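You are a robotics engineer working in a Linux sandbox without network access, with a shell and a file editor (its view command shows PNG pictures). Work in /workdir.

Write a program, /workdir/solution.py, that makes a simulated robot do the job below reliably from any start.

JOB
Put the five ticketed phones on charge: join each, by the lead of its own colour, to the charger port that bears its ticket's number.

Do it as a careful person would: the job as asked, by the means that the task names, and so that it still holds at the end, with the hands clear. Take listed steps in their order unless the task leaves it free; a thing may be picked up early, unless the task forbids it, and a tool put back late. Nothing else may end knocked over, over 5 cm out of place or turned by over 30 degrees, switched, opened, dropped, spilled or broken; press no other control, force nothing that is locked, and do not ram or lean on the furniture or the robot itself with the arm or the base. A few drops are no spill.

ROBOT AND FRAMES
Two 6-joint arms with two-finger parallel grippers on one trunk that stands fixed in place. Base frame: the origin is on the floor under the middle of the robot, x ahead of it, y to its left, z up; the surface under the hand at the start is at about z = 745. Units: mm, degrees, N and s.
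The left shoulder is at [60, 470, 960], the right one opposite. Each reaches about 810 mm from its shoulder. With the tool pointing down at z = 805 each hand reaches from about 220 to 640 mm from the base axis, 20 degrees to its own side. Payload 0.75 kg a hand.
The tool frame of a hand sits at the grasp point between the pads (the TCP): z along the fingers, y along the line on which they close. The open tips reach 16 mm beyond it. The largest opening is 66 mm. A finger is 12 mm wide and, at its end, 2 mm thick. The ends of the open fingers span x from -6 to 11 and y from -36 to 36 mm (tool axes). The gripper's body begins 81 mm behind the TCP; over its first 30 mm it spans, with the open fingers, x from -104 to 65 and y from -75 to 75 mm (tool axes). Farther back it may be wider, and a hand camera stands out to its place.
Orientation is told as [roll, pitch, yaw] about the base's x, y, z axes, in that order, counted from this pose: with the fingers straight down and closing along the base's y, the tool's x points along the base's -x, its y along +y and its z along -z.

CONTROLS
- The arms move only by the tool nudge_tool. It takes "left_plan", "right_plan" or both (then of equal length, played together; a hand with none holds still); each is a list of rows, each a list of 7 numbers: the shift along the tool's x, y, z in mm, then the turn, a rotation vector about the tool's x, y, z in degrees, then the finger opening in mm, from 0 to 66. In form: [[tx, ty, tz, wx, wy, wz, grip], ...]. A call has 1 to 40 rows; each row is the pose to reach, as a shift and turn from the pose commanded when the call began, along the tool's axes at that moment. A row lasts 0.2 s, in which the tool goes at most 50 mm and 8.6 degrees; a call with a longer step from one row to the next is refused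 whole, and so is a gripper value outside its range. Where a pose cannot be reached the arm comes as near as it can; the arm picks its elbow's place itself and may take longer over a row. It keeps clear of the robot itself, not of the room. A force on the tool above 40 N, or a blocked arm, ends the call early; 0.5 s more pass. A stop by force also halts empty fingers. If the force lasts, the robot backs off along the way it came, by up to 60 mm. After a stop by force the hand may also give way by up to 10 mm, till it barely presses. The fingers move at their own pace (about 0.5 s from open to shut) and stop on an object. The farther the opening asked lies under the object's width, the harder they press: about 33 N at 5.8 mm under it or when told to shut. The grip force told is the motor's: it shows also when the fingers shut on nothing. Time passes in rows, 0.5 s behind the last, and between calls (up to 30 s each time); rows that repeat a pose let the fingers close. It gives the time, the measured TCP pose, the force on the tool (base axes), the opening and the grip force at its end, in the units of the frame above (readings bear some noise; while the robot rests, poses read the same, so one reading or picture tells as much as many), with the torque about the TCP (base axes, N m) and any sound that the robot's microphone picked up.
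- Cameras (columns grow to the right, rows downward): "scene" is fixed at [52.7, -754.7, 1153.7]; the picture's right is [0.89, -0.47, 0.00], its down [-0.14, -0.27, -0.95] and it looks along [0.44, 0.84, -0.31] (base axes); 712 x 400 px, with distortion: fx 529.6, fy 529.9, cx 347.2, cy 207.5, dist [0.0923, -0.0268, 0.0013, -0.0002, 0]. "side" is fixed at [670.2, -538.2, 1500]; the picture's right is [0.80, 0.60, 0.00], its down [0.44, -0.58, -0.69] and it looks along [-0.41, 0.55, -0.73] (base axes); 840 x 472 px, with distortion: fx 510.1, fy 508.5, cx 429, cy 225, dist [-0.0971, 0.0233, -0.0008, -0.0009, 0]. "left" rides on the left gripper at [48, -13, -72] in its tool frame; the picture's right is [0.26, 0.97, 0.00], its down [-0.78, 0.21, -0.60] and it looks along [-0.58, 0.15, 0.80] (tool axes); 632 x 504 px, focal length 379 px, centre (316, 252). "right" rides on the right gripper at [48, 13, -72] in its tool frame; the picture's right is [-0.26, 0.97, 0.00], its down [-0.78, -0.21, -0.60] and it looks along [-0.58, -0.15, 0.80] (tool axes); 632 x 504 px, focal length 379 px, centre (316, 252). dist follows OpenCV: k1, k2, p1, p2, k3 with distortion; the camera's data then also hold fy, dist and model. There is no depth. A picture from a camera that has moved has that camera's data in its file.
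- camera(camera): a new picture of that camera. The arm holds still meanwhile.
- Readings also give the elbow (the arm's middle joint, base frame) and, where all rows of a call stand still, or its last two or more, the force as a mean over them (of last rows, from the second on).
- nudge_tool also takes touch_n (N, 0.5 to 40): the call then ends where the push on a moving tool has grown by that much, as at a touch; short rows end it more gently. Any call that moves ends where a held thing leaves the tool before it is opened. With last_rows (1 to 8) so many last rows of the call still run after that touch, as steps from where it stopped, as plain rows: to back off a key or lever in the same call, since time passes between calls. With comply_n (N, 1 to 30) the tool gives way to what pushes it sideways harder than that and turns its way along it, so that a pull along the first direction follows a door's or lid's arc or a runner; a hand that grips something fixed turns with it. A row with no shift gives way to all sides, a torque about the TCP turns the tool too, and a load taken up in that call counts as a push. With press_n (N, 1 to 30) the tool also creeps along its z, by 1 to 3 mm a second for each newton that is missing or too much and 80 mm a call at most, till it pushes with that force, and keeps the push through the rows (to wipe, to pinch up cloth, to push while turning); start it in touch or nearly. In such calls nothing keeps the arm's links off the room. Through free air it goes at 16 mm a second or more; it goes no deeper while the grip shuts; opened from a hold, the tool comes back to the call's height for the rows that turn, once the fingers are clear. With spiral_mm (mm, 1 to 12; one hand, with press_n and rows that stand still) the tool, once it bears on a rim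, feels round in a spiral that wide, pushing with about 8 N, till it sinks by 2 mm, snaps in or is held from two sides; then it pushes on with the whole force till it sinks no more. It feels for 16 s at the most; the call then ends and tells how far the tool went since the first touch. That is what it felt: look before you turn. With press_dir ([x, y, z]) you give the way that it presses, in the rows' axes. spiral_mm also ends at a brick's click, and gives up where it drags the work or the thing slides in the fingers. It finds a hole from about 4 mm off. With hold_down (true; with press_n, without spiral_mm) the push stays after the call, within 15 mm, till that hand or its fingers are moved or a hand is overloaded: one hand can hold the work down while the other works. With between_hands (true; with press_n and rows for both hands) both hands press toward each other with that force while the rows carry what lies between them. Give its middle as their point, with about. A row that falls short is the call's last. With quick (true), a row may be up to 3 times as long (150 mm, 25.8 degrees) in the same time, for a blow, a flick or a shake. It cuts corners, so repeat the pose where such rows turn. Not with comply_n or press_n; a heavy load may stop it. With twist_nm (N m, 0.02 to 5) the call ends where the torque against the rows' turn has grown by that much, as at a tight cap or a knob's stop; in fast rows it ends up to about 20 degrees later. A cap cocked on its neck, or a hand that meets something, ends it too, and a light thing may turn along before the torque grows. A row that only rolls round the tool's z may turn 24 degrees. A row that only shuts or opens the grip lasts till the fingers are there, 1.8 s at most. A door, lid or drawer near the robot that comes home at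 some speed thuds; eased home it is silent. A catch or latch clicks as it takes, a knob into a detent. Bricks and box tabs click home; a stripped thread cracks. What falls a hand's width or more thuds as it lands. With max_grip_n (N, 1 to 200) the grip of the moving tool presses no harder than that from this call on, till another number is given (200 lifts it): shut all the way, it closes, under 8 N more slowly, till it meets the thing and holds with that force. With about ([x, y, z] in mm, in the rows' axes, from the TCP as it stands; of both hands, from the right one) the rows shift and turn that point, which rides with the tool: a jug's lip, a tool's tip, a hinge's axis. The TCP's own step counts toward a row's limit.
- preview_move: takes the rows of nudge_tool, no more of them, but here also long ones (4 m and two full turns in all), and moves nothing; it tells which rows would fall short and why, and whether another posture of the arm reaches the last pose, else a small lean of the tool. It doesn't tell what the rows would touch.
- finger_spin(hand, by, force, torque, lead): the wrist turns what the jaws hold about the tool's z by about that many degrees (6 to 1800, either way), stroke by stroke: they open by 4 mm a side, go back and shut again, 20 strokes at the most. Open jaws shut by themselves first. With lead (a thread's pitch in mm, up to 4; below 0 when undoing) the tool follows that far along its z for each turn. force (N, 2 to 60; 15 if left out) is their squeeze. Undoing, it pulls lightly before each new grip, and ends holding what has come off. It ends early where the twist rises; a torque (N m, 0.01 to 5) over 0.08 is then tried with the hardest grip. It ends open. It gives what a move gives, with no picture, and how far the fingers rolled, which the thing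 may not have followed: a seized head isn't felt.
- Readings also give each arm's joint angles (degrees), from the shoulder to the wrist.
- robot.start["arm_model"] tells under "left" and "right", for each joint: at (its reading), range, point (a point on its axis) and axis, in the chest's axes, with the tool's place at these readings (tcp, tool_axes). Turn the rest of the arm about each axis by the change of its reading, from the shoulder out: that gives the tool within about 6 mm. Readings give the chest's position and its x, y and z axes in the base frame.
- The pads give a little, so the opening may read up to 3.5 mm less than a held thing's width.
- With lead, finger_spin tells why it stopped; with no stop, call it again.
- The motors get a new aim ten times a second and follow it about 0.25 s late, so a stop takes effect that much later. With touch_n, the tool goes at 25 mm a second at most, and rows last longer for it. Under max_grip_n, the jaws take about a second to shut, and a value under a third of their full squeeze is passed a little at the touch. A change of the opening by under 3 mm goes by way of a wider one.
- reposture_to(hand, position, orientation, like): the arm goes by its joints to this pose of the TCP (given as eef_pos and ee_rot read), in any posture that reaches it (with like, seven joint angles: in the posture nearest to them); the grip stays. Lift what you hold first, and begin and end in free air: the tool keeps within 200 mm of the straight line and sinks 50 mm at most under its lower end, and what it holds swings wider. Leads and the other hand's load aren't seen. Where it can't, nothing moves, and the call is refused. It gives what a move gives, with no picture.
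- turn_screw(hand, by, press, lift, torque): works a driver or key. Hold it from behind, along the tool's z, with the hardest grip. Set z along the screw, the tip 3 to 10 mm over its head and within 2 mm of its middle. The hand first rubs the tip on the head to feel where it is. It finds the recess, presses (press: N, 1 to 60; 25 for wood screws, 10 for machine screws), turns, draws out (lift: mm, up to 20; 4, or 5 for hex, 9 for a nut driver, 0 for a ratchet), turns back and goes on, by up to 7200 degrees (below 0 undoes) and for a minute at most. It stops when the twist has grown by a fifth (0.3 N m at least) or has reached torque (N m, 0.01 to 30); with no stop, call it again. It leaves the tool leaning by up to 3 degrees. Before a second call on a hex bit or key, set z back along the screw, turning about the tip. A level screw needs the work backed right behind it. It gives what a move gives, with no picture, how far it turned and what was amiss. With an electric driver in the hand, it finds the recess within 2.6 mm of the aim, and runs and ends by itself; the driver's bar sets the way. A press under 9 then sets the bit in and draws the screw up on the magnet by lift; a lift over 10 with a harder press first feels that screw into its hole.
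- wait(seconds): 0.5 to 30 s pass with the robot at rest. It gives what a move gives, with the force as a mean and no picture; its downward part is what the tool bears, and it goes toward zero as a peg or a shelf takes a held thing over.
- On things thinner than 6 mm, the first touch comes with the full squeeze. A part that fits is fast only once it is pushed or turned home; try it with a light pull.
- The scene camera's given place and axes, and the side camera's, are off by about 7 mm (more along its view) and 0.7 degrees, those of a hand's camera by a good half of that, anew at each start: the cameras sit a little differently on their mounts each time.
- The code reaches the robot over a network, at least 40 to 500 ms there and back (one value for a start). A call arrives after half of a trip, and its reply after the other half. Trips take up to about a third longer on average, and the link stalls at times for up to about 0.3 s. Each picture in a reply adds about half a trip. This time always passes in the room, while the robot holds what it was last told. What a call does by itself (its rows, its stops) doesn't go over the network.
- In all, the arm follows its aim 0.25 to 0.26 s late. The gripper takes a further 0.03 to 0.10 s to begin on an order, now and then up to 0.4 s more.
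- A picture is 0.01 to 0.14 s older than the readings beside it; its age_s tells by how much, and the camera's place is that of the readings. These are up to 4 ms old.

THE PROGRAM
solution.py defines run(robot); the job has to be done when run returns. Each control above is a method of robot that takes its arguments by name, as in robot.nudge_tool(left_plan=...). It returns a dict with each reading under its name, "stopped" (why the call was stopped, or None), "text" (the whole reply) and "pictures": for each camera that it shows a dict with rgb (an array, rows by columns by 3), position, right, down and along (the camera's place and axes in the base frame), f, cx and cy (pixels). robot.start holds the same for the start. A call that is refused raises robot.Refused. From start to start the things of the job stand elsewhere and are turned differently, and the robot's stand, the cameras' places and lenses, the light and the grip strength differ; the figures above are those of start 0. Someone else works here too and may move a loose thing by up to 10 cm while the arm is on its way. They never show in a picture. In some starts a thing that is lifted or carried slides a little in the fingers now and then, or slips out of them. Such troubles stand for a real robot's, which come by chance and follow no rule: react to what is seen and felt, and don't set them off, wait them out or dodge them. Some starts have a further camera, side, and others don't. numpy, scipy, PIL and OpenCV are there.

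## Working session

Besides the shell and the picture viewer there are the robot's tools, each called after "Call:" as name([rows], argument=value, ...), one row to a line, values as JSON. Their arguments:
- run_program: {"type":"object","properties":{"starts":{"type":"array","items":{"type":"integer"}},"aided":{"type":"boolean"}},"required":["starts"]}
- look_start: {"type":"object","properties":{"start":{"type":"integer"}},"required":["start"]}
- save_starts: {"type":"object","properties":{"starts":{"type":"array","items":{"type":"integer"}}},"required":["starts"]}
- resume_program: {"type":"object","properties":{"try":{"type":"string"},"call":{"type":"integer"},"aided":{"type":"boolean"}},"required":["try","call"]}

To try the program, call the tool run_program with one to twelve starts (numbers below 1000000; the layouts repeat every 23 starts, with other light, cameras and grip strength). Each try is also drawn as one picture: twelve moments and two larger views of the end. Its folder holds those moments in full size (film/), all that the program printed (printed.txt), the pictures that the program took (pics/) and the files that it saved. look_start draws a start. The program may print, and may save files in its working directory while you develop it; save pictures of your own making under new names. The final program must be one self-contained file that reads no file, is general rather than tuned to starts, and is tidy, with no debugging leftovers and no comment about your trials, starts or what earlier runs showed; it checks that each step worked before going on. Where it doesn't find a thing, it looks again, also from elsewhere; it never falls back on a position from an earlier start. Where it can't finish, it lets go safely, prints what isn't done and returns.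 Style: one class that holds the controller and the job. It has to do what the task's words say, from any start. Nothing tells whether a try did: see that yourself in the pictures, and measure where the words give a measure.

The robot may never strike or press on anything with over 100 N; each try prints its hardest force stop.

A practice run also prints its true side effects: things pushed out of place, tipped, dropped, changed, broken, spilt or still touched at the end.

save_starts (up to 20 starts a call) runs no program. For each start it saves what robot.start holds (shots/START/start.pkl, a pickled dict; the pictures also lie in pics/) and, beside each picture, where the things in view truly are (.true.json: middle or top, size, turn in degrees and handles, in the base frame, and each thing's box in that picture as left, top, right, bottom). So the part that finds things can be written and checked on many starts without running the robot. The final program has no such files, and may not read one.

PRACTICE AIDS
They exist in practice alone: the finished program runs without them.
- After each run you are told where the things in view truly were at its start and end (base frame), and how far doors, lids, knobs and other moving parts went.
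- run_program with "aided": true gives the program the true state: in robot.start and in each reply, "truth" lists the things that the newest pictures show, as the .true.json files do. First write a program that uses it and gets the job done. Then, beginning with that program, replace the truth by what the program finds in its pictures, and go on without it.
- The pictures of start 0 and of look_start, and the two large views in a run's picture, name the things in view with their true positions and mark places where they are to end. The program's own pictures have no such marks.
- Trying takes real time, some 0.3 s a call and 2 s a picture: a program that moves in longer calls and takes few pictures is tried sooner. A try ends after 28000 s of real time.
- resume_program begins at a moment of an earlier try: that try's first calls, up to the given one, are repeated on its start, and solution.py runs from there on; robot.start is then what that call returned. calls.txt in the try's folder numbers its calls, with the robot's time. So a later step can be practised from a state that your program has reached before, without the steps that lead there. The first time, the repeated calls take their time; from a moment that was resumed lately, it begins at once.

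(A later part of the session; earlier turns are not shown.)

```bash
cd /workdir && sed -n 1,330p src/e_job.py
```

```text
    # ------------------------------------------------------------------ looking about

    def survey(self):
        """Finds the rack with both hands, reads the tickets and notes where the plugs lie."""
        views = []
        for arm in self.arms:
            self.sight_fingers(arm)
        for aside in ((0, 0, 0), (-40, 50, 40), (20, -30, -30)):
            for arm in self.arms:
                seen = []
                for place, pitch in (((400, 130, 960), -25), ((380, 20, 930), -10), ((400, 260, 930), -15)):
                    self.travel(arm, self.from_base(arm, np.add(place, aside) * (1, arm.side, 1), pitch=pitch))
                    seen.append(self.look(arm))
                for y in (0, 150, 260) if arm.side > 0 else (-175, -290, -360):
                    goal = hand_pose(np.add((-160, y, 150), aside), pitch=-5)
                    if any(view.rack_points for view in seen) and self.ease(arm, goal, SCANT):
                        self.travel(arm, goal)
                        seen.append(self.look(arm))
                arm.located = arm.located or sum(view.rack_points > 0 for view in seen) >= 3
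                views += [view for view in seen if view.rack_points]
            if all(arm.located for arm in self.arms) and self.read_tickets(views):
                break
        else:
            raise RuntimeError("the charger and the tickets could not be made out")
        for view in views:
            self.chart(view)
        for plug in self.plugs:
            fit = self.spot_plug(plug)
            if fit and fit.merit > 0.6:
                plug.pose, plug.seen = fit.pose, True
        for plug in self.plugs:
            plug.side = 1 if plug.pose[1, 3] > plug.partner.pose[1, 3] else -1

    def nearer_arms(self, y):
        """Both arms; first the one on whose side a place lies."""
        return sorted(self.arms, key=lambda arm: -arm.side * (y + arm.state[RACK][1]))

    def look_down(self, place, height, arms, offset=(0, 0)):
        """Looks down on a place of the table with the first hand that gets there."""
        for aside, arm in itertools.product((0, 45, 90), arms):
            x, y = min(place[0] + 24 - height / 3, -55) + offset[0], place[1] + (aside + offset[1]) * arm.side
            goal = hand_pose((x, y, height))
            if self.ease(arm, goal, SCANT) > 10:
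                self.travel(arm, goal, grip=66)
                return self.chart(self.look(arm))

    def find(self, plug):
        """Finds a plug from close above, from two sides if in doubt; looks all over the table if need be."""
        self.views, last = [], middle_of(plug.pose)[:2]
        others = grid((-80, -240), np.arange(-440, 441, 160) + self.random.uniform(-40, 40))
        others = sorted(others, key=lambda place: np.hypot(*(place - last)))
        if plug.partner.seated:
            others = [place for place in others if abs(place[1] - plug.partner.hole) < 450]
        for place, height in [(last, NEAR_LOOK), (last, WIDE_LOOK), *((place, WIDE_LOOK) for place in others)]:
            offset = (0, 0)
            for _ in range(4):
                between = abs(place[1] + self.arms[0].state[RACK][1]) < 70
                self.look_down(place, height, self.nearer_arms(plug.hole if between else place[1]), offset)
                fit = self.spot_plug(plug)
                if not fit or fit.merit < 0.5:
                    break
                plain = fit.quality > 0.82 and middle_of(fit.pose)[2] < 6 and not plug.setbacks
                if fit.close_looks + plain >= 2 and fit.merit > 0.68:
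                    plug.pose, plug.seen = fit.pose, True
                    return
                if fit.close_looks == 3:
                    break
                place, height, offset = middle_of(fit.pose), NEAR_LOOK, ((0, 0), (-45, 35), (10, -35))[fit.close_looks]
        if not fit or fit.merit < 0.45 or not fit.close_looks:
            raise RuntimeError("it was not found")
        plug.pose, plug.seen = fit.pose, True

    # ------------------------------------------------------------------ planning

    def working_order(self):
        """The plugs, lead by lead, so that few come to lie under other leads.

        A lead twists where one end is carried past the other, and would roll a loose plug over; so that is left
        for its second end.
        """
        def covers(lead, plug):
            y, (low, high) = plug.pose[1, 3], sorted(end.hole for end in lead.plugs)
            return (low < y < high) + 1.5 * max(0, 1 - min(abs(y - low), abs(y - high)) / 60)

        def hindrance(leads):
            return sum(sum(covers(lead, plug) for lead in leads[:rank]) ** 2
                       for rank, later in enumerate(leads) for plug in later.plugs)

        def strain(plug):
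            span = plug.side * (plug.hole - plug.partner.pose[1, 3])
            return max(30 - span, span / 100)

        leads = min(itertools.permutations(self.leads), key=hindrance)
        return [plug for lead in leads for plug in sorted(lead.plugs, key=strain)]

    def clutter(self, lead, place, width, opening):
        """How much of the room that the open fingers need round a part of a lead is taken up by other things.

        A cable that hangs above the table counts for less; it is known by a second picture that sees past it.
        """
        x, y = np.meshgrid(np.arange(-8, 8.1), np.arange(-opening / 2 - 3, opening / 2 + 3.1))
        pixels = cells(carry(place, np.dstack([x, y, 0 * x])))
        labels = sample(self.table, pixels, UNSEEN)
        others = (labels < FREE) & ((labels != lead.number) | (np.abs(y) > width / 2 + 2.5))
        seen = np.array([sample(view.table, pixels, UNSEEN) for view in self.witnesses(place[:3, 3])] + [labels])
        hanging = np.any((seen == FREE) | ((seen == lead.number) & (np.abs(y) < width / 2)), 0)
        return np.mean(others * (1 - 0.7 * hanging)) + 0.1 * np.mean(labels == UNSEEN)

    def trace_cable(self, plug):
        """Poses along the cable behind a lying plug, where the map shows it."""
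        place, across, found = level(plug.pose) @ frame(shift=(-plug.size.body[0] - 3, 0, 0)), np.arange(-6, 6.1), []
        place[2, 3] = CABLE
        for _ in range(22):
            place = nudged(place, (0, 0, 0, -5, 0, 0))
            own = sample(self.table, cells(carry(place, [[(0, y, 0) for y in across]])), UNSEEN)[0] == plug.lead.number
            if 3 <= own.sum() <= 9:
                aside = across[own].mean()
                place = nudged(place, (0, 0, -aside / 9, 0, aside, 0))
                found.append(place)
        return found

    def grips(self, plug):
        """Ways to take a loose plug by its body, or else by its cable; the best come first."""
        (lying, width, height), found = footing(plug), []
        squarely = width > height and abs(plug.pose[2, 0]) < 0.3
        for behind, spare in itertools.product((12.5, 16, 9.5, 19, 6, 22), (14, 8)):
            clutter = self.clutter(plug.lead, lying @ frame(shift=(-behind, 0, 0)), width, width + spare)
            headroom = 2 if clutter > 0.01 and not plug.setbacks % 2 else 7 + 4 * bool(plug.spots)
            for lean, reverse, cost in ((-33, False, 0), (-25, False, 0.2), (-18, False, 0.5), (0, False, 0.6), (0, True, 1.6)):
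                found.append(SimpleNamespace(
                    pose=grip_on(height, lean, behind, reverse), opening=width + spare, on_body=True,
                    parting=height + headroom, plugs_in=squarely and lean < 0 and 9 < behind < 20,
                    cost=cost + 40 * clutter + abs(behind - 13) / 8 + 0.3 * (spare < 10)))
        for place in self.trace_cable(plug) if lying[2, 3] < 12 else ():
            cost = max(9 - 2.5 * plug.setbacks, 1) + 40 * self.clutter(plug.lead, place, 2 * CABLE, 15) + apart(place, lying) / 40
            for lean, reverse in ((0, False), (-25, False), (0, True)):
                found.append(SimpleNamespace(pose=inverse(lying) @ place @ grip_on(2 * CABLE, lean, 0, reverse), opening=15,
                                             on_body=False, parting=8, plugs_in=False, cost=cost + reverse - lean / 50))
        for grip in found:
            grip.cost += min(plug.setbacks, 5) * 0.7 * self.random.random()
            grip.cost += max(0, ROOM[0] - 20 - (lying @ grip.pose)[0, 3]) / 15 * (1 + plug.setbacks)
        found = [grip for grip in found if self.has_room(lying @ grip.pose, grip.opening)]
        return lying, sorted(found, key=lambda grip: grip.cost)

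    def ease_at_hole(self, arm, plug, held_at):
        """With how much ease a hand that holds a plug so gets it home."""
        return self.ease(arm, seat_of(plug, -plug.size.nose[0] - 3) @ held_at, SCANT)

    def plan_leg(self, plug):
        """The hand and the grip with which to take a plug, and whether they can plug it in as well."""
        (lying, grips), best = self.grips(plug), None
        for grip in grips:
            for rank, arm in enumerate(self.nearer_arms(plug.hole)):
                direct = grip.plugs_in and self.spare_reach(arm, seat_of(plug) @ grip.pose) > 3 + 6 * rank * (1 + plug.setbacks)
                detour = 3 + rank * (1.5 + 2 * len(plug.spots))
                if best and grip.cost + (0 if direct else detour) >= best.cost:
                    continue
                taking = self.ease(arm, lying @ grip.pose)
                if taking > 8:
                    plugging = direct and self.ease_at_hole(arm, plug, grip.pose)
                    cost = grip.cost + max(0, 20 - taking) / 15 + max(0, 12 - self.spare_reach(arm, lying @ grip.pose)) / 6
                    cost += max(0, 20 - plugging) / 8 + 0.2 * rank if plugging > 8 else detour
                    if best is None or cost < best.cost:
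                        best = SimpleNamespace(arm=arm, grip=grip, direct=plugging > 8, cost=cost)
        if best is None:
            raise RuntimeError("no hand reaches it")
        return best

    def clearances(self, plug, spots):
        """How far a plug would lie from the other leads at each of some spots."""
        clear = np.uint8((self.table == FREE) | (self.table == plug.lead.number))
        for other in self.plugs:
            if other is not plug:
                pose, tail = seat_of(other) if other.seated else other.pose, 90 if other is plug.partner else 45
                cv2.line(clear, *np.int32(cells(carry(pose, [(5, 0, 0), (-tail, 0, 0)]))), 0, 34 if other.seated else 16)
        outline = np.array([(along, side, 0, 1) for along, width in ((-36, 0), (-24, 6), (-12, 8), (0, 8), (6, 0))
                            for side in (-width, width)])
        return sample(cv2.distanceTransform(clear, cv2.DIST_L2, 3), cells((spots @ outline.T).transpose(0, 2, 1))).min(1)

    def free_spot(self, arm, plug, held_at, near=None):
        """A clear place where this hand can lay a plug down, best within reach of the hand that plugs it in; or None.

        The stiff lead swings a plug round when it is let go, the farther the more it was carried sideways, and
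        rolls it over if it is laid close to the lead's other end or beyond it.
        """
        x, y, turn = grid(range(*ROOM, 10), range(-400, 401, 10), (0, -15, 15)).T
        now = heading(plug.pose) / DEG
        swung = np.clip(now + (y - plug.pose[1, 3]) / 3.5, min(now, -60), max(now, 60))
        spots = level_poses(x, y, np.clip(swung, -60, 60) + turn)
        taker = self.nearer_arms(plug.hole)[0]
        spare = np.min([[self.spare_reach(taker, level_poses(x, y, swung + doubt) @ grip_on(8, lean, 12.5))
                         for lean in (-33, -18, 0)] for doubt in (-15, 15)], 0)
        costs = np.maximum(25 - spare.max(0), 0) / 2 + np.clip((20 - spare[:2].max(0)) / 5, 0, 6)
        if near is not None:
            costs = np.minimum(costs, 10) + np.maximum(np.abs(np.hypot(x - near[0], y - near[1]) - 45) - 15, 0) / 3
        anchor = (seat_of(plug.partner) if plug.partner.seated else plug.partner.pose)[:2, 3]
        costs += np.abs(turn) / 8 + np.abs(y - plug.pose[1, 3]) / 60 + np.abs(x + 110) / 60
        if plug.side * (plug.pose[1, 3] - anchor[1]) > 0:
            costs += np.clip((115 - plug.side * (y - anchor[1])) / 5, 0, 15)
        costs += np.maximum(150 - np.hypot(*(carry(plug.pose, (-150, 0, 0))[:2] - np.c_[x, y]).T), 0) / 12
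        costs -= np.minimum(self.clearances(plug, spots), 20)
        costs += np.maximum(np.hypot(x - anchor[0], y - anchor[1]) - SLACK_SPAN, 0) / (2 if plug.partner.seated else 20)
        costs += sum(8 * np.exp(-np.hypot(x - spot[0], y - spot[1]) / 40) for spot in plug.spots)
        for index in np.argsort(costs + 1000 * (self.spare_reach(arm, spots @ held_at) < 5))[:400]:
            if self.has_room(spots[index] @ held_at, 30) and self.ease(arm, spots[index] @ held_at) > 10:
                return spots[index]
        return None

    # ------------------------------------------------------------------ handling a plug

    def approach(self, arm, plug, grip):
        """Brings the open fingers above a loose plug and looks whether it is still there; gives the pose to grip at."""
        goal = footing(plug)[0] @ grip.pose
        rise = max(OVER_CABLES - carry(goal, TIPS)[2], 30)
        self.travel(arm, goal @ frame(shift=(0, 0, rise / goal[2, 2])), grip=grip.opening + 14)
        view = self.look(arm)
        self.chart(view)
        fit = self.refit(plug)
        spine = project(view, view.camera, carry(plug.pose, grid(range(-21, 0, 2), (0,), (0,)))[None])
        if fit and fit.quality > 0.65 and same_place(fit.pose, plug.pose):
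            plug.pose = fit.pose if grip.on_body else plug.pose
        elif np.mean(sample(view.loose, spine, UNSEEN) == FREE) > 0.35:
            raise RuntimeError("it no longer lies where it lay")
        return footing(plug)[0] @ grip.pose

    def pick(self, arm, plug, grip):
        """Takes a loose plug, draws it back from under whatever lies across it, and lifts it.

        The fingers go down shut and open only just above it, so that no other cable comes between them.
        """
        goal = self.approach(arm, plug, grip)
        self.set_grip(arm, 1)
        self.move(arm, shifted(goal, (0, 0, grip.parting + 3)), stride=8)
        self.settle(arm, shifted(goal, (0, 0, grip.parting)), (2, 1.2, 2.5, 1.5))
        self.set_grip(arm, grip.opening)
        if self.settle(arm, goal, (2.5, 2, 1, np.inf)) > 3.5:
            raise RuntimeError("the fingers came down on something")
        self.set_grip(arm, 0)
        self.judge_width(arm, plug, grip)
        if not grip.on_body:
            view = self.look(arm)
            self.chart(view)
            if self.draped(arm, view, plug.lead, grid(range(10, 17), (-1, 0, 1), (14,))):
                raise RuntimeError("the fingers closed on another lead")
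        arm.held, plug.in_hand, here = plug, inverse(goal) @ plug.pose, self.tool(arm)
        back = unit(here[:3, 0] * (1, 1, 0)) * np.sign(-grip.pose[0, 0]) * (25 if grip.on_body else min(15 - grip.pose[0, 3], 70))
        if not self.has_room(shifted(here, 1.3 * back), arm.width) or here[0, 3] + back[0] < ROOM[0] - 40:
            back *= 0
        self.move(arm, shifted(here, back * 0.25 + (0, 0, 5)), shifted(here, back * 0.9 + (0, 0, 14)),
                  shifted(here, back + (0, 0, 45)), stride=10)

    @staticmethod
    def judge_width(arm, plug, grip):
        """Checks by the opening of the shut fingers that they hold what they should."""
        width, (_, *section) = arm.width + PAD_GIVE, plug.size.body
        if grip.on_body and not plug.partner.seated and abs(width - plug.partner.size.body[1]) < 0.7:
            plug.pose, plug.partner.pose = plug.partner.pose, plug.pose
            raise RuntimeError("the fingers closed on the other end of its lead")
        least, most = (section[1] - 1.3, np.hypot(*section) + 0.8) if grip.on_body else (1.5, 2.3 * SLEEVE)
        if width < least:
            plug.mistakes.append(plug.pose)
        if not least < width < most:
            raise RuntimeError("the fingers did not close on it alone")

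    def lay_down(self, arm, nearby):
        """Lays the held plug on a clear place: nearby, or else within reach of the hand that plugs it in."""
        plug = arm.held
        for held_at in laying_poses(plug, arm.width + 12):
            spot = self.free_spot(arm, plug, held_at, (self.tool(arm) @ plug.in_hand)[:2, 3] if nearby else None)
            if spot is not None:
                break
        else:
            raise RuntimeError("there is no room to lay it down")
        self.travel(arm, shifted(spot @ held_at, (0, 0, 14)))
        self.move(arm, spot @ held_at, stride=4)
        plug.pose, plug.seen, plug.mistakes = spot, False, []
        plug.spots.append(spot[:2, 3])
        self.let_go(arm)

    def let_go(self, arm, spare=12):
        self.set_grip(arm, min(arm.width + spare, 66))
        arm.held, here = None, self.tool(arm)
        self.move(arm, shifted(here, (0, 0, 14) - here[:3, 2] * 8), shifted(here, (0, 0, 25) - here[:3, 2] * 40), stride=10)

    def check_hold(self, arm):
        """Looks how the plug sits between the fingers."""
        if not self.sight_held_plug(arm, self.look(arm)) or not fit_to_plug_in(arm.held):
            raise RuntimeError("it is not held as it should be")

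    def nose(self, arm):
        """Where the tip of the held plug's nose is."""
        return carry(self.tool(arm), nose_tip(arm.held))

    def line_up(self, arm, mouth, gaps):
        """Brings the tip of the plug's nose before a place at the mouth of its hole, in ever shorter steps."""
        plug = arm.held
        for gap in gaps:
            self.move(arm, seat_of(plug, gap) @ inverse(plug.in_hand), stride=6)
            self.check_hold(arm)
        for _ in range(8):
            at = self.nose(arm)
            if at[0] > -3.5 and np.abs(at[1:] - mouth).max() < 0.6:
                break
            self.trim(arm, nose_tip(plug), (min(0.5 * at[0], -2), *mouth))

    def feed(self, arm, mouth):
        """Feeds the nose forward in short steps and pushes the harder, the more it is held up; True if it snaps in.

        Each joint is sent beyond its place by what it yields under the push, so that the push stays straight.
        """
        wrist, way, drift = arm.command[3:], np.zeros(3), np.zeros(3)
        push, depth, inside, self.snapped = 0.0, -np.inf, False, False
        for count in range(36):
            at, shift = self.leverage(arm, nose_tip(arm.held))
            if not inside and at[0] > ENTERED:
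                inside, mouth = True, at[1:]
            gained, depth = at[0] - depth, at[0]
            if gained < 0.4:
                push += 2.5 if inside else 2 if depth > -1.5 else 0.7
            if self.snapped or push > np.interp(depth, (0, ENTERED), (PUSH_FEELING, PUSH_HOME)) or np.linalg.norm(arm.force) > 30:
                break
            miss = mouth - at[1:]
            if inside:
                miss -= np.clip(miss, -0.4, 0.4)
            step = np.linalg.solve(shift[:, :3], np.r_[1.0, miss])
            way = np.where(np.abs(step) > SMALLEST_STEP, np.sign(step), way)
            drift += np.linalg.solve(shift[:, :3], np.r_[0, miss]) * 0.8 * (count > 0)
            sag, friction = self.softness(arm, arm.joints)
            command = np.r_[(arm.joints + sag)[:3] + step + drift + way * (friction[:3] - 0.08 * DEG), wrist]
```

```bash
cd /workdir && sed -n 330,450p src/e_job.py
```

```text
            command = np.r_[(arm.joints + sag)[:3] + step + drift + way * (friction[:3] - 0.08 * DEG), wrist]
            self.send(arm, [command + push * shift[0] / STIFFNESS])
        slack = np.r_[(arm.joints + self.softness(arm, arm.joints)[0])[:3], wrist]
        self.send(arm, [(arm.command + slack) / 2, slack])
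        return self.snapped and depth > ENTERED

    def plug_in(self, arm):
        plug = arm.held
        self.travel(arm, shifted(seat_of(plug, 28) @ inverse(plug.in_hand), (0, 0, 15)))
        for attempt, aside in enumerate(FEELING):
            mouth = np.add((plug.hole, HOLE_HEIGHT), aside)
            self.line_up(arm, mouth, (13,) if attempt else (24, 13))
            plug.seated = self.feed(arm, mouth)
            if not plug.seated:
                self.check_hold(arm)
                plug.seated = self.nose(arm)[0] > plug.size.nose[0] - 1
            if plug.seated:
                return self.let_go(arm, 8 if plug.kind == "large" else 16)
        raise RuntimeError("it did not go into its hole")

    def advance(self, plug):
        """Takes a plug into its hole, or else to a place from where that can be done."""
        self.find(plug)
        leg = self.plan_leg(plug)
        arms = sorted(self.arms, key=lambda arm: arm is not leg.arm)
        if leg.grip.cost > 2:
            self.look_down(carry(plug.pose, (-65, 0, 0)), NEAR_LOOK, arms)
            leg = self.plan_leg(plug)
        arm, grip = leg.arm, leg.grip
        spot = self.free_spot(arm, plug, shifted(grip.pose, (0, 0, 4))) if grip.on_body and not leg.direct else None
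        if spot is not None:
            self.look_down((-150, spot[1, 3]), WIDE_LOOK, arms)
        self.pick(arm, plug, grip)
        if not grip.on_body:
            return self.lay_down(arm, nearby=True)
        view = self.look(arm)
        seen = self.sight_held_plug(arm, view)
        self.chart(view)
        body = carry(plug.in_hand, grid(range(-20, 0, 2), range(-4, 5, 2), (0, 3)))
        if self.draped(arm, view, plug.lead, body) or not (seen or abs(arm.width + PAD_GIVE - plug.size.body[1]) < 1):
            raise RuntimeError("something else came up with it")
        if seen and fit_to_plug_in(plug) and self.ease_at_hole(arm, plug, inverse(plug.in_hand)) > (3 if leg.direct else 15):
            self.plug_in(arm)
        else:
            self.lay_down(arm, nearby=leg.direct)

    def recover(self, arm):
        """Brings a hand that was at work back to a safe state, empty and above the table."""
        plug, here = arm.held, self.tool(arm)
        if plug:
            plug.pose, plug.seen = frame((0, 0, heading(here @ plug.in_hand)), (min(here[0, 3], -20), here[1, 3], 0)), False
            with contextlib.suppress(*self.troubles):
                if not (plug.kind == "small" and self.nose(arm)[0] > 1.5):
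                    self.move(arm, shifted(here, (-15 * (here[0, 3] > -60), 0, 1)), stride=5)
                    if arm.width > 0.8:
                        return self.lay_down(arm, nearby=True)
        if plug or here[2, 3] < TRAVEL_HEIGHT - 15:
            with contextlib.suppress(*self.troubles):
                self.let_go(arm, 8)

    # ------------------------------------------------------------------ the job

    def is_home(self, plug):
        """Looks whether a plug still sits fully in its hole; where other leads hide it, its snap is trusted."""
        arm, evidence = self.nearer_arms(plug.hole)[0], 0
        for back, height, pitch in ((-70, 150, -5), (-60, 115, -5), (-85, 105, -20)):
            goal = hand_pose((back, plug.hole, height), pitch=pitch)
            if self.ease(arm, goal, SCANT):
                self.travel(arm, goal, grip=66)
                view = self.look(arm)
                self.chart(view)
                presence, gap = self.sight_seat(view, plug)
                if gap is not None and gap < (2.0 if self.popped else 2.6):
                    return True
                evidence += presence if gap is None else -2
        return evidence > -0.7

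    def inspect(self):
        """Looks at every plug that is taken to be in its hole; those that are not count as loose again."""
        self.views = []
        for plug in sorted(self.plugs, key=lambda plug: plug.hole):
            if plug.seated and not self.is_home(plug):
                plug.seated, plug.seen, plug.pose = False, False, frame(shift=(-50, plug.hole, 0))
        self.popped = False

    def take_turn(self, plug):
        """Gets a plug one step on, and looks over the others when all seem to be in or one was heard to come out."""
        plug.turns += 1
        try:
            self.advance(plug)
        except self.troubles as trouble:
            print(f"Setback with the {plug.kind} plug for bay {plug.lead.number + 1}: {trouble}")
            plug.setbacks += 1
            for arm in self.arms:
                self.recover(arm)
                with contextlib.suppress(*self.troubles):
                    self.park(arm)
        for _ in range(3):
            if self.popped or all(each.seated for each in self.plugs):
                with contextlib.suppress(*self.troubles):
                    return self.inspect()

    def work(self):
        try:
            self.survey()
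            order = self.working_order()
            for _ in range(TURNS):
                loose = [plug for plug in order if not plug.seated]
                if loose:
                    self.take_turn(min(loose, key=lambda plug: plug.turns // TURNS_IN_A_ROW))
        except self.troubles as trouble:
            print("Given up:", trouble)
        for arm in self.arms:
            with contextlib.suppress(*self.troubles):
                self.park(arm)
        for plug in self.plugs:
            if not plug.seated:
                print(f"Not done: the {plug.kind} plug for bay {plug.lead.number + 1} is not plugged in.")
```

```bash
cd /workdir && cat src/c_sight.py src/d_things.py
```

```text
    # ------------------------------------------------------------------ sight

    def new_view(self, arm, picture):
        """A picture with the table's grey made white, split into channels and classes of colour."""
        rgb = cv2.GaussianBlur(np.asarray(picture["rgb"], np.float32), (0, 0), 0.7)
        if arm.white is None:
            high, low = rgb.max(2), rgb.min(2)
            arm.white = np.median(rgb[(high > 70) & (high < 240) & (low > 0.78 * high)], 0)
        rgb /= arm.white
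        hue, saturation, high = cv2.split(cv2.cvtColor(rgb, cv2.COLOR_RGB2HSV))
        chroma = saturation * high
        classes = np.full(hue.shape, OTHER, np.uint8)
        classes[(saturation < 0.15) & (high > 0.55)] = GREY
        classes[(np.abs(hue - 30) < 8) & (saturation > 0.25) & (saturation < 0.62) & (high > 0.25)] = WOOD
        brownish = (hue > 13) & (hue < 60) & ((hue < 38) | (saturation < 0.5))
        classes[(saturation > 0.3) & (high > 0.3) & ~brownish] = PAINT
        classes[(high < 0.5) & (chroma < 0.09)] = DARK
        view = SimpleNamespace(focal=picture["f"], centre=np.array([picture["cx"], picture["cy"]]), hue=hue,
                               channels=[high - chroma, high, (rgb[..., 0] - rgb[..., 2]) * 1.5, chroma, None],
                               classes=classes, size=np.array(hue.shape[::-1]))
        view.covered = self.finger_mask(arm, view)
        return view

    def finger_mask(self, arm, view):
        """The pixels that the hand itself, or the plug in it, takes up."""
        hulls = [(FINGER_HULL + (0, arm.width / 2, 0)) * (1, side, 1) for side in (-1, 1)]
        hulls = [np.int32(project(view, self.mount(arm), hull)) for hull in hulls]
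        mask = cv2.morphologyEx(np.uint8(view.classes == DARK), cv2.MORPH_OPEN, np.ones((25, 25)))
        mask[:max(hull[0, 1] for hull in hulls) + 15] = 0
        for hull in hulls:
            cv2.fillConvexPoly(mask, cv2.convexHull(hull), 1)
        mask = cv2.dilate(mask, np.ones((5, 5)))
        if arm.held:
            (length, width, height), nose = arm.held.size.body, arm.held.size.nose
            for box in (corners((-length - 40, 0), width, height), corners((0, nose[0]), *nose[1:])):
                fill(mask, view, self.mount(arm), carry(arm.held.in_hand, box), 1)
        return mask

    def look(self, arm):
        """Takes a picture, and corrects the arm's estimate by what it shows of the rack."""
        reply = self.robot.camera(camera=arm.name)
        self.listen(reply)
        picture = reply["pictures"][arm.name]
        arm.joints = self.backward(arm, self.camera_reading(picture) @ inverse(arm.mount), arm.joints)[0]
        view = self.new_view(arm, picture)
        self.age_estimate(arm)
        view.rack_points = self.sight_rack(arm, view)
        view.camera = self.camera(arm)
        return view

    def age_estimate(self, arm):
        """The slack of the joints is the less known, the farther they have moved."""
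        kept = np.ones(len(arm.state))
        kept[SLACK] = 0.97 * np.exp(-np.linalg.norm(arm.joints - arm.last_seen) / (70 * DEG))
        arm.state, arm.last_seen = arm.state * kept, arm.joints
        arm.covariance = arm.covariance * np.outer(kept, kept) + np.diag((1 - kept ** 2) * FIRST_SPREAD ** 2)

    @staticmethod
    def match_edges(view, camera, edges, reach, hidden):
        """Seeks each edge point across its edge; gives the points, where they were found and the edges' normals."""
        outward = unit(np.cross(edges.tangent, edges.point - camera[:3, 3]))
        outward *= -np.sign(np.sum(outward * edges.higher, 1, keepdims=True))
        points = edges.point + outward * edges.radius[:, None]
        pixels = project(view, camera, points)
        normals = unit(project(view, camera, points + edges.tangent) - pixels)[:, ::-1] * (-1, 1)
        normals *= np.sign(np.sum((pixels - project(view, camera, points + outward)) * normals, 1, keepdims=True))
        shown = edges.shown & np.all((pixels > 4) & (pixels < view.size - 5), 1)
        shown &= (points - camera[:3, 3]) @ camera[:3, 2] > 20
        offsets = np.arange(-reach - 1.5, reach + 1.6, 0.5)
        lines = pixels[:, None] + offsets[:, None] * normals[:, None]
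        profiles = np.zeros(lines.shape[:2])
        for channel in set(edges.channel):
            profiles[edges.channel == channel] = sample(view.channels[channel], lines[edges.channel == channel])
        rise, offsets = profiles[:, 4:] - profiles[:, :-4], offsets[3:-3]
        best = np.argmax(rise[:, 1:-1] * (1 - 0.4 * (offsets / reach) ** 2), 1)
        left, peak, right = (rise[np.arange(len(rise)), best + k] for k in range(3))
        fraction = np.clip(0.5 * (left - right) / np.minimum(left - 2 * peak + right, -1e-6), -1, 1)
        hits = pixels + (offsets[best] + 0.5 * fraction)[:, None] * normals
        if hidden is not None:
            shown &= ~sample(hidden, hits[:, None] + np.array([[-2], [0], [2]]) * normals[:, None]).any(1)
        found = shown & (peak > 0.07) & (peak >= np.maximum(left, right))
        return points[found], hits[found], normals[found], shown.sum()

    def fit_edges(self, view, camera_at, edges_from, prior, covariance, guess, reaches, hidden=None):
        """Finds the parameters at which a model's edges lie on those of the picture."""
        information, spread = np.linalg.inv(covariance), np.sqrt(np.diag(covariance))
        result = SimpleNamespace(value=prior, covariance=covariance, agreeing=0, share=0.0)
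        for reach in reaches:
            camera = camera_at(guess)
            points, hits, normals, shown = self.match_edges(view, camera, edges_from(camera[:3, 3]), reach, hidden)
            if len(points) < 8:
                return result
            for _ in range(2):
                misses, jacobian = slope(lambda value: np.sum((project(view, camera_at(value), points) - hits) * normals, 1),
                                         guess, spread * 1e-3)
                scale = 0.5 * reach
                weighted = jacobian.T / (1 + (misses / scale) ** 2) ** 2 / scale ** 2
                system = weighted @ jacobian + information
                guess = guess - np.linalg.solve(system, weighted @ misses + information @ (guess - prior))
        agreeing = np.sum(np.abs(misses) < 1.2)
        return SimpleNamespace(value=guess, covariance=np.linalg.inv(system), agreeing=agreeing, share=agreeing / shown)

    def sight_fingers(self, arm):
        """Finds where the camera sits on the hand, from the outline of the open fingers."""
        view = self.new_view(arm, self.robot.start["pictures"][arm.name])
        view.channels[HIGH] = np.minimum(view.channels[HIGH], 1.0)
        edges, smooth = finger_edges(arm.width), cv2.GaussianBlur(np.minimum(view.channels[HIGH], 0.6), (0, 0), 2)
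        shifts = np.array(list(itertools.product(range(-14, 15), range(-14, 15), range(-12, 13, 3))), float)
        points = edges.point - (shifts @ arm.mount[:3, :3].T)[:, None]
        across = unit(np.cross(edges.tangent, edges.point - arm.mount[:3, 3]))
        across *= np.sign(np.sum(across * edges.higher, 1, keepdims=True))
        contrast = sum(side * sample(smooth, project(view, arm.mount, points + side * across), 0.4) for side in (-1, 1))
        guess = arm.state.copy()
        guess[MOUNT][3:] = shifts[contrast.sum(1).argmax()]
        fit = self.fit_edges(view, lambda state: self.mount(arm, state), lambda eye: edges,
                             arm.state, arm.covariance, guess, (8, 5, 3, 2, 1.5))
        if fit.share > 0.4:
            arm.state, arm.covariance = fit.value, fit.covariance

    def sight_rack(self, arm, view):
        """Corrects the estimate by the rack's edges; gives the number of edge points that agree with it."""
        camera = self.camera(arm)
        _, jacobian = slope(lambda state: twist(inverse(camera) @ self.camera(arm, state)), arm.state, FIRST_SPREAD * 1e-3)
        doubt = jacobian @ arm.covariance @ jacobian.T
        distance = np.hypot(camera[0, 3], camera[2, 3] - HOLE_HEIGHT)
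        blur = view.focal * np.sqrt(np.trace(doubt[:3, :3]) + np.trace(doubt[3:, 3:]) / distance ** 2)
        guess, needed, taken = arm.state, 12, {plug.hole for plug in self.plugs if plug.seated}
        if blur > 15:
            guess = guess + arm.covariance @ jacobian.T @ np.linalg.solve(doubt, self.seek_rack(view, camera, doubt))
            needed = 80
        reaches = [reach for reach in (10, 7, 4, 3, 2, 2) if reach < max(4 * blur, 5)]
        fit = self.fit_edges(view, lambda state: self.camera(arm, state), lambda eye: rack_edges(eye, taken),
                             arm.state, arm.covariance, guess, reaches, view.covered)
        if fit.agreeing < needed or fit.share < 0.45:
            return 0
        arm.state, arm.covariance = fit.value, fit.covariance
        return fit.agreeing

    def seek_rack(self, view, camera, doubt):
        """The change of the camera's pose at which the rack's colours best match the picture."""
        points, kinds = rack_patches()
        local = carry(inverse(camera), points)
        scores = [cv2.GaussianBlur(np.float32((view.classes == kind) * 2.0 - 0.7) * (1 - view.covered), (0, 0), 2)
                  for kind in range(OTHER)]
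        changes = self.random.multivariate_normal(np.zeros(6), doubt, 12000)
        for scatter in (0.3, 0.2, 0.12, 0.07, 0.04, 0.02, 0):
            seen = (local - changes[:, None, 3:]) @ Rotation.from_rotvec(changes[:, :3]).as_matrix()
            pixels = project(view, np.eye(4), seen)
            score = sum(sample(image, pixels[:, kinds == kind]).sum(1) for kind, image in enumerate(scores))
            score -= np.sum(changes @ np.linalg.inv(doubt) * changes, 1)
            best = changes[np.argsort(-score)[:60]]
            spread = np.cov(best.T) * 0.2 + np.diag([0.05] * 3 + [20] * 3) ** 2 * scatter ** 2
            changes = np.r_[best, best.repeat(40, 0) + self.random.multivariate_normal(np.zeros(6), spread, 2400)]
        return best[0]

    # ------------------------------------------------------------------ tickets and plugs

    @staticmethod
    def patch(view, middle, half, shape):
        """The pixels of a level rectangle, or None if the picture does not show all of it."""
        x, y = np.meshgrid(*(np.linspace(h, -h, count) for h, count in zip(half, shape)), indexing="ij")
        pixels = project(view, view.camera, np.dstack([x, y, 0 * x]) + middle)
        hidden = sample(view.covered, pixels, 1).any()
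        return None if hidden or blocked(view.camera[:3, 3], np.array([middle], float), *CHARGER)[0] else pixels

    def read_tickets(self, views):
        """Pairs each phone with the port whose label looks like its ticket's number; False if one is not seen well."""
        def clearest(middle, half, shape):
            seen = [(view, self.patch(view, middle, half, shape)) for view in views if view.rack_points]
            seen = [(view, pixels) for view, pixels in seen if pixels is not None]
            return max(seen, key=lambda pair: np.prod(np.ptp(pair[1], axis=(0, 1))), default=None)

        tickets = [clearest((35.5, y, 47), (16, 12), (33, 25)) for y in BAYS]
        labels = [clearest((17.7, y, 70), (16.6, 13.1), (39, 31)) for y in PORTS]
        cases = [clearest((9, y, 47), (4, 15), (5, 15)) for y in BAYS]
        if any(seen is None for seen in tickets + labels + cases):
            return False
        tickets, labels = ([sample(view.channels[HIGH], pixels) for view, pixels in seen] for seen in (tickets, labels))
        likeness = np.array([[cv2.matchTemplate(label, ticket, cv2.TM_CCOEFF_NORMED).max() for label in labels]
                             for ticket in tickets])
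        bays, ports = linear_sum_assignment(-likeness)
        if likeness[bays, ports].min() < 0.7:
            return False
        for number, (port, (view, pixels)) in enumerate(zip(ports, cases)):
            hues, chroma, high = (sample(image, np.round(pixels))
                                  for image in (view.hue * DEG, view.channels[CHROMA], view.channels[HIGH]))
            lead = SimpleNamespace(number=number, hue=np.arctan2(np.median(np.sin(hues)), np.median(np.cos(hues))),
                                   strength=np.median(chroma / (high + DIMNESS)))
            large, small = (SimpleNamespace(lead=lead, kind=kind, hole=hole, size=PLUGS[kind], seated=False, seen=False,
                                            pose=frame(shift=(-100, hole, 0)), turns=0, setbacks=0, mistakes=[], spots=[])
                            for kind, hole in (("large", PORTS[port]), ("small", BAYS[number])))
            large.partner, small.partner, lead.plugs = small, large, (large, small)
            self.leads.append(lead)
            self.plugs += [large, small]
        return True

    @staticmethod
    def tint(view, lead, strictness=2):
        """How strongly each pixel shows a lead's colour; without strictness, blurred edges stay where they are."""
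        away = view.hue * np.float32(DEG) - np.float32(lead.hue)
        likeness = np.cos(away) - strictness * np.abs(np.sin(away))
        return 3 * view.channels[CHROMA] * (np.maximum(likeness, 0) if strictness else likeness)

    def chart(self, view):
        """Sorts a picture's pixels by the leads' colours, and draws what it shows of the table into the map."""
        view.labels = np.full(view.hue.shape, FREE, np.uint8)
        for lead in self.leads:
            view.labels[self.tint(view, lead) > 1.2 * lead.strength * (view.channels[HIGH] + DIMNESS)] = lead.number
        free, round_it = view.labels == FREE, np.ones((7, 7))
        view.labels[free & (cv2.erode(view.labels, round_it) < cv2.dilate(view.labels * ~free, round_it))] = SEAM
        rays = unit(np.dstack([np.indices(view.size).T - view.centre, np.full(view.hue.shape, view.focal)]))
        too_far = -rays @ view.camera[2, :3] < max(0.42, view.camera[2, 3] / 450)
        view.loose = np.where(too_far | (view.covered > 0), np.uint8(UNSEEN), view.labels)
        for number, bay in enumerate(BAYS):
            phone = corners((-2, PHONE[0]), *PHONE[1:]) + (0, bay, HOLE_HEIGHT)
            view.loose[fill(np.full_like(view.labels, UNSEEN), view, view.camera, phone, number) == view.labels] = UNSEEN
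        for plug in self.plugs:
            if plug.seated:
                fill(view.loose, view, view.camera, carry(seat_of(plug), corners((-28, 0), 20, 10)), UNSEEN)
        view.layers = [layer(view, height, 2) for height in LAYERS]
        view.table = layer(view, LAYERS[0])
        self.table = np.where(view.table == UNSEEN, self.table, view.table)
        self.views.append(view)

    def lumps(self, lead):
        """Places where the recent pictures agree on a lump of a lead's colour, thicker than its cable."""
        scores, found = [], []
        for number, height in enumerate(LAYERS):
            total, least, count = 0, 1, 0
            for labels in (view.layers[number] for view in self.views):
                own, leads, unseen = (cv2.GaussianBlur(np.float32(part), (0, 0), 2.25)
                                      for part in (labels == lead.number, labels < FREE, labels == UNSEEN))
                bulk = own / (1 - 0.7 * (leads - own)) - 3 * np.maximum(cv2.blur(own, (31, 31)) - 0.25, 0)
                seen = unseen < 0.3
                total, least, count = total + bulk * seen, np.minimum(least, np.where(seen, bulk, 1)), count + seen
            scores.append((count > (number > 0)) * (total / np.maximum(count, 1) + least) / 2 - height / 1000)
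        best = np.max(scores, 0)
        while len(found) < 8 and best.max() > 0.42:
            row, column = np.unravel_index(best.argmax(), best.shape)
            height = LAYERS[np.argmax([score[row, column] for score in scores])]
            found.append(np.r_[MAP_CORNER + (2 * row, 2 * column), height])
            cv2.circle(best, (int(column), int(row)), 7, 0, -1)
        return found

    def spot_plug(self, plug):
        """Where the recent pictures most likely show a loose plug, or None."""
        loose, best = [end for end in plug.lead.plugs if not end.seated], None
        fits = [self.refit(end) for end in loose if end.seen]
        for place in [None, *self.lumps(plug.lead)]:
            if place is not None:
                fits += [self.fit_plug(end, *guess) for end in loose for guess in self.guesses(end, place)]
            fits = sorted(filter(None, fits), key=lambda fit: -fit.merit)
            best = next((fit for fit in fits if fit.plug is plug and (fit is fits[0] or apart(fit.pose, fits[0].pose) > 12)), None)
            if best and best.quality > 0.85:
                break
        return best

    def refit(self, plug):
        return self.fit_plug(plug, angles_of(plug.pose), middle_of(plug.pose))

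    def witnesses(self, place):
        """The recent pictures that show all round a place; the three closest, the closest first."""
        ring = place + grid((-14, 0, 14), (-14, 0, 14), (0,))[None]
        views = [view for view in self.views if (place - view.camera[:3, 3]) @ view.camera[:3, 2] > 20
                 and np.sum(sample(view.loose, project(view, view.camera, ring), UNSEEN) == UNSEEN) < 4]
        return sorted(views, key=lambda view: np.linalg.norm(place - view.camera[:3, 3]))[:3]

    @staticmethod
    def match_stencil(views, plug, angles, places):
        """How well a plug's stencil matches the pictures at each of some angles, and at which of the places."""
        worth = np.array([[0.6] * FREE + [1, 0], [0.3] * FREE + [-1, 0]])
        worth[:, plug.lead.number] = -1, 1
        turns = Rotation.from_euler("xyz", angles, degrees=True).as_matrix()
        above = places[:, 2] - resting_height(plug.size, turns)[:, None]
        scores = np.minimum(above + 1, 0) / 20 - np.clip(above, 0, 25) / 400 - np.abs(angles) @ [[0.0005], [0.001], [0]]
        for view in views:
            points, weights = plug_stencil(plug.size, unit(places.mean(0) - view.camera[:3, 3]) @ turns)
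            pixels = project(view, view.camera, np.float32(points @ turns.transpose(0, 2, 1))[:, None] + np.float32(places[:, None]))
            labels = sample(view.loose, pixels.reshape(-1, len(weights), 2), UNSEEN)
            scores += (worth[np.int8(weights > 0), labels] @ np.abs(weights)).reshape(scores.shape) / len(views)
        return scores.max(1), places[scores.argmax(1)]

    def guesses(self, plug, place):
        """Two ways, of different headings, in which a plug may lie near a place: its angles and its middle."""
        steps = np.arange(-10, 10.1, 2.5)
        angles = grid((0, 90), (0, -35, 35) if place[2] > 10 else (0,), range(0, 360, 15))
        scores, places = self.match_stencil(self.witnesses(place), plug, angles, place + grid(steps, steps, (0,)))
        first = scores.argmax()
        second = np.argmax(scores * (np.cos((angles[:, 2] - angles[first, 2]) * DEG) < 0.7))
        return [(angles[index], places[index]) for index in (first, second) if scores[index] > max(0.4, scores[first] - 0.2)]

    def fit_plug(self, plug, angles, place):
        """Fits a loose plug: first its stencil to its colour in several pictures, then its outline to the closest."""
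        views = self.witnesses(place)
        if not views:
            return None
        view, ray = views[0], place - views[0].camera[:3, 3]
        ways = np.array([(1, 0, 0), (0, 1, 0), ray / ray[2]])
        for scale in (1, 1, 1, 0.5, 0.25):
            steps = np.array([0, -scale, scale])
            turns = grid((0, 90), angles[1] + 14 * steps, angles[2] + 8 * steps)
            scores, places = self.match_stencil(views, plug, turns, place + grid(2 * steps, 2 * steps, 7 * steps) @ ways)
            angles, place = turns[scores.argmax()], places[scores.argmax()]
        if scores.max() < 0.45:
            return None
        guess = frame(Rotation.from_euler("xyz", angles, degrees=True).as_rotvec(), place)
        guess = shifted(guess, ways[2] * max(resting_height(plug.size, guess[:3, :3]) - place[2], -2))
        guess = guess @ frame(shift=(plug.size.body[0] / 2, 0, 0))
        view.channels[TINT] = self.tint(view, plug.lead)
        hidden = np.uint8((view.loose != FREE) & (view.loose != plug.lead.number))
        reaches = np.maximum(np.array([3, 2, 1.2, 0.8]) * view.focal / np.linalg.norm(ray), 2)
        fit = self.fit_edges(view, lambda change: inverse(nudged(guess, change)) @ view.camera,
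                             lambda eye: plug_edges(eye, plug.size), np.zeros(6),
                             np.diag([3 * DEG, 5 * DEG, 5 * DEG, 3, 2, 2]) ** 2, np.zeros(6), reaches, hidden)
        pose = nudged(guess, fit.value) if fit.share > 0.45 else guess
        quality = 0.7 * scores.max() + 0.3 * fit.share
        merit = quality - 0.1 * sum(apart(pose, mistake) < 10 for mistake in plug.mistakes[-3:])
        if plug.seen:
            merit += 0.15 * (same_place(pose, plug.pose) and quality > 0.6) - min(apart(pose, plug.pose), 150) / 2500
        close = sum(np.linalg.norm(place - each.camera[:3, 3]) < 2 * NEAR_LOOK for each in views)
        return SimpleNamespace(plug=plug, pose=pose, quality=quality, merit=merit, close_looks=close, score=scores.max(), share=fit.share)

    def sight_held_plug(self, arm, view):
        """Finds how the plug sits between the fingers; False if it is not seen there."""
        plug, middle, opening = arm.held, frame(shift=(-12, 0, 0)), arm.width + PAD_GIVE
        last = cant_of(inverse(plug.in_hand))
        square = plug.in_hand @ middle @ frame((last * DEG, 0, 0))
        spread = np.diag([5 * DEG, 12 * DEG, 2 * DEG, 5, 0.4, 4]) ** 2

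        def placed(change):
            return nudged(square, np.r_[0, change[1:]]) @ frame((-change[0], 0, 0)) @ inverse(middle)

        def fitted(cant, guess, reaches):
            return self.fit_edges(view, lambda change: inverse(placed(change)) @ self.mount(arm),
                                  lambda eye: plug_edges(eye, plug.size, placed(guess), opening),
                                  np.r_[cant * DEG, np.zeros(5)], spread, guess, reaches)

        view.channels[TINT], fits = self.tint(view, plug.lead), []
        cants = [cant for cant in (last, *sorted(range(-75, 91, 15), key=abs))
                 if abs(np.abs([np.cos(cant * DEG), np.sin(cant * DEG)]) @ plug.size.body[1:] - opening) < 1.5]
        for cant, (pitch, along, up) in itertools.product(cants, HELD_GUESSES):
            fit = fitted(cant, np.array([cant * DEG, pitch * DEG, 0, along, 0, up]), (12, 8, 5, 3))
            fits.append((fit.share * fit.agreeing * (1 - abs(cant - last) / 400), cant, fit))
            if fit.share > (0.72 if abs(cant) < 8 else 0.85):
                break
        _, cant, best = max(fits, key=lambda entry: entry[0], default=(0, 0, None))
        if best is None or best.share < 0.5:
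            return False
        view.channels[TINT] = self.tint(view, plug.lead, 0)
        plug.in_hand, plug.fit = placed(fitted(cant, best.value, (2, 2, 2)).value), best
        return True

    def draped(self, arm, view, lead, points):
        """Whether a picture shows another lead at some points that ride with the tool."""
        labels = sample(view.labels, project(view, self.mount(arm), points[None]), UNSEEN)
        return np.mean((labels < SEAM) & (labels != lead.number)) > 0.06

    def sight_seat(self, view, plug):
        """What a picture shows at a plug's hole: how much more of its colour than of bare ground, and its gap or None."""
        seats = [seat_of(plug) @ frame((0, 0, swing * DEG)) for swing in (0, -6, 6, -12, 12)]
        backs = np.array([carry(seat, grid((-21, -18, -15, -12), (-4, 0, 4), (4,))) for seat in seats])
        shown = np.where(view.covered > 0, np.uint8(UNSEEN), view.labels)
        labels = sample(shown, project(view, view.camera, backs), UNSEEN)
        presence = np.mean(labels == plug.lead.number, 1) - np.mean(labels == FREE, 1)
        seat, view.channels[TINT] = seats[presence.argmax()], self.tint(view, plug.lead)
        fit = self.fit_edges(view, lambda change: inverse(nudged(seat, change)) @ view.camera,
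                             lambda eye: plug_edges(eye, plug.size), np.zeros(6),
                             np.diag([3 * DEG, 4 * DEG, 5 * DEG, 4, 1, 0.5]) ** 2, np.zeros(6), (12, 8, 5, 3, 2),
                             np.uint8((shown != FREE) & (shown != plug.lead.number)))
        return presence.max(), -fit.value[3] if fit.share > 0.5 and fit.covariance[3, 3] < 1 else None
```

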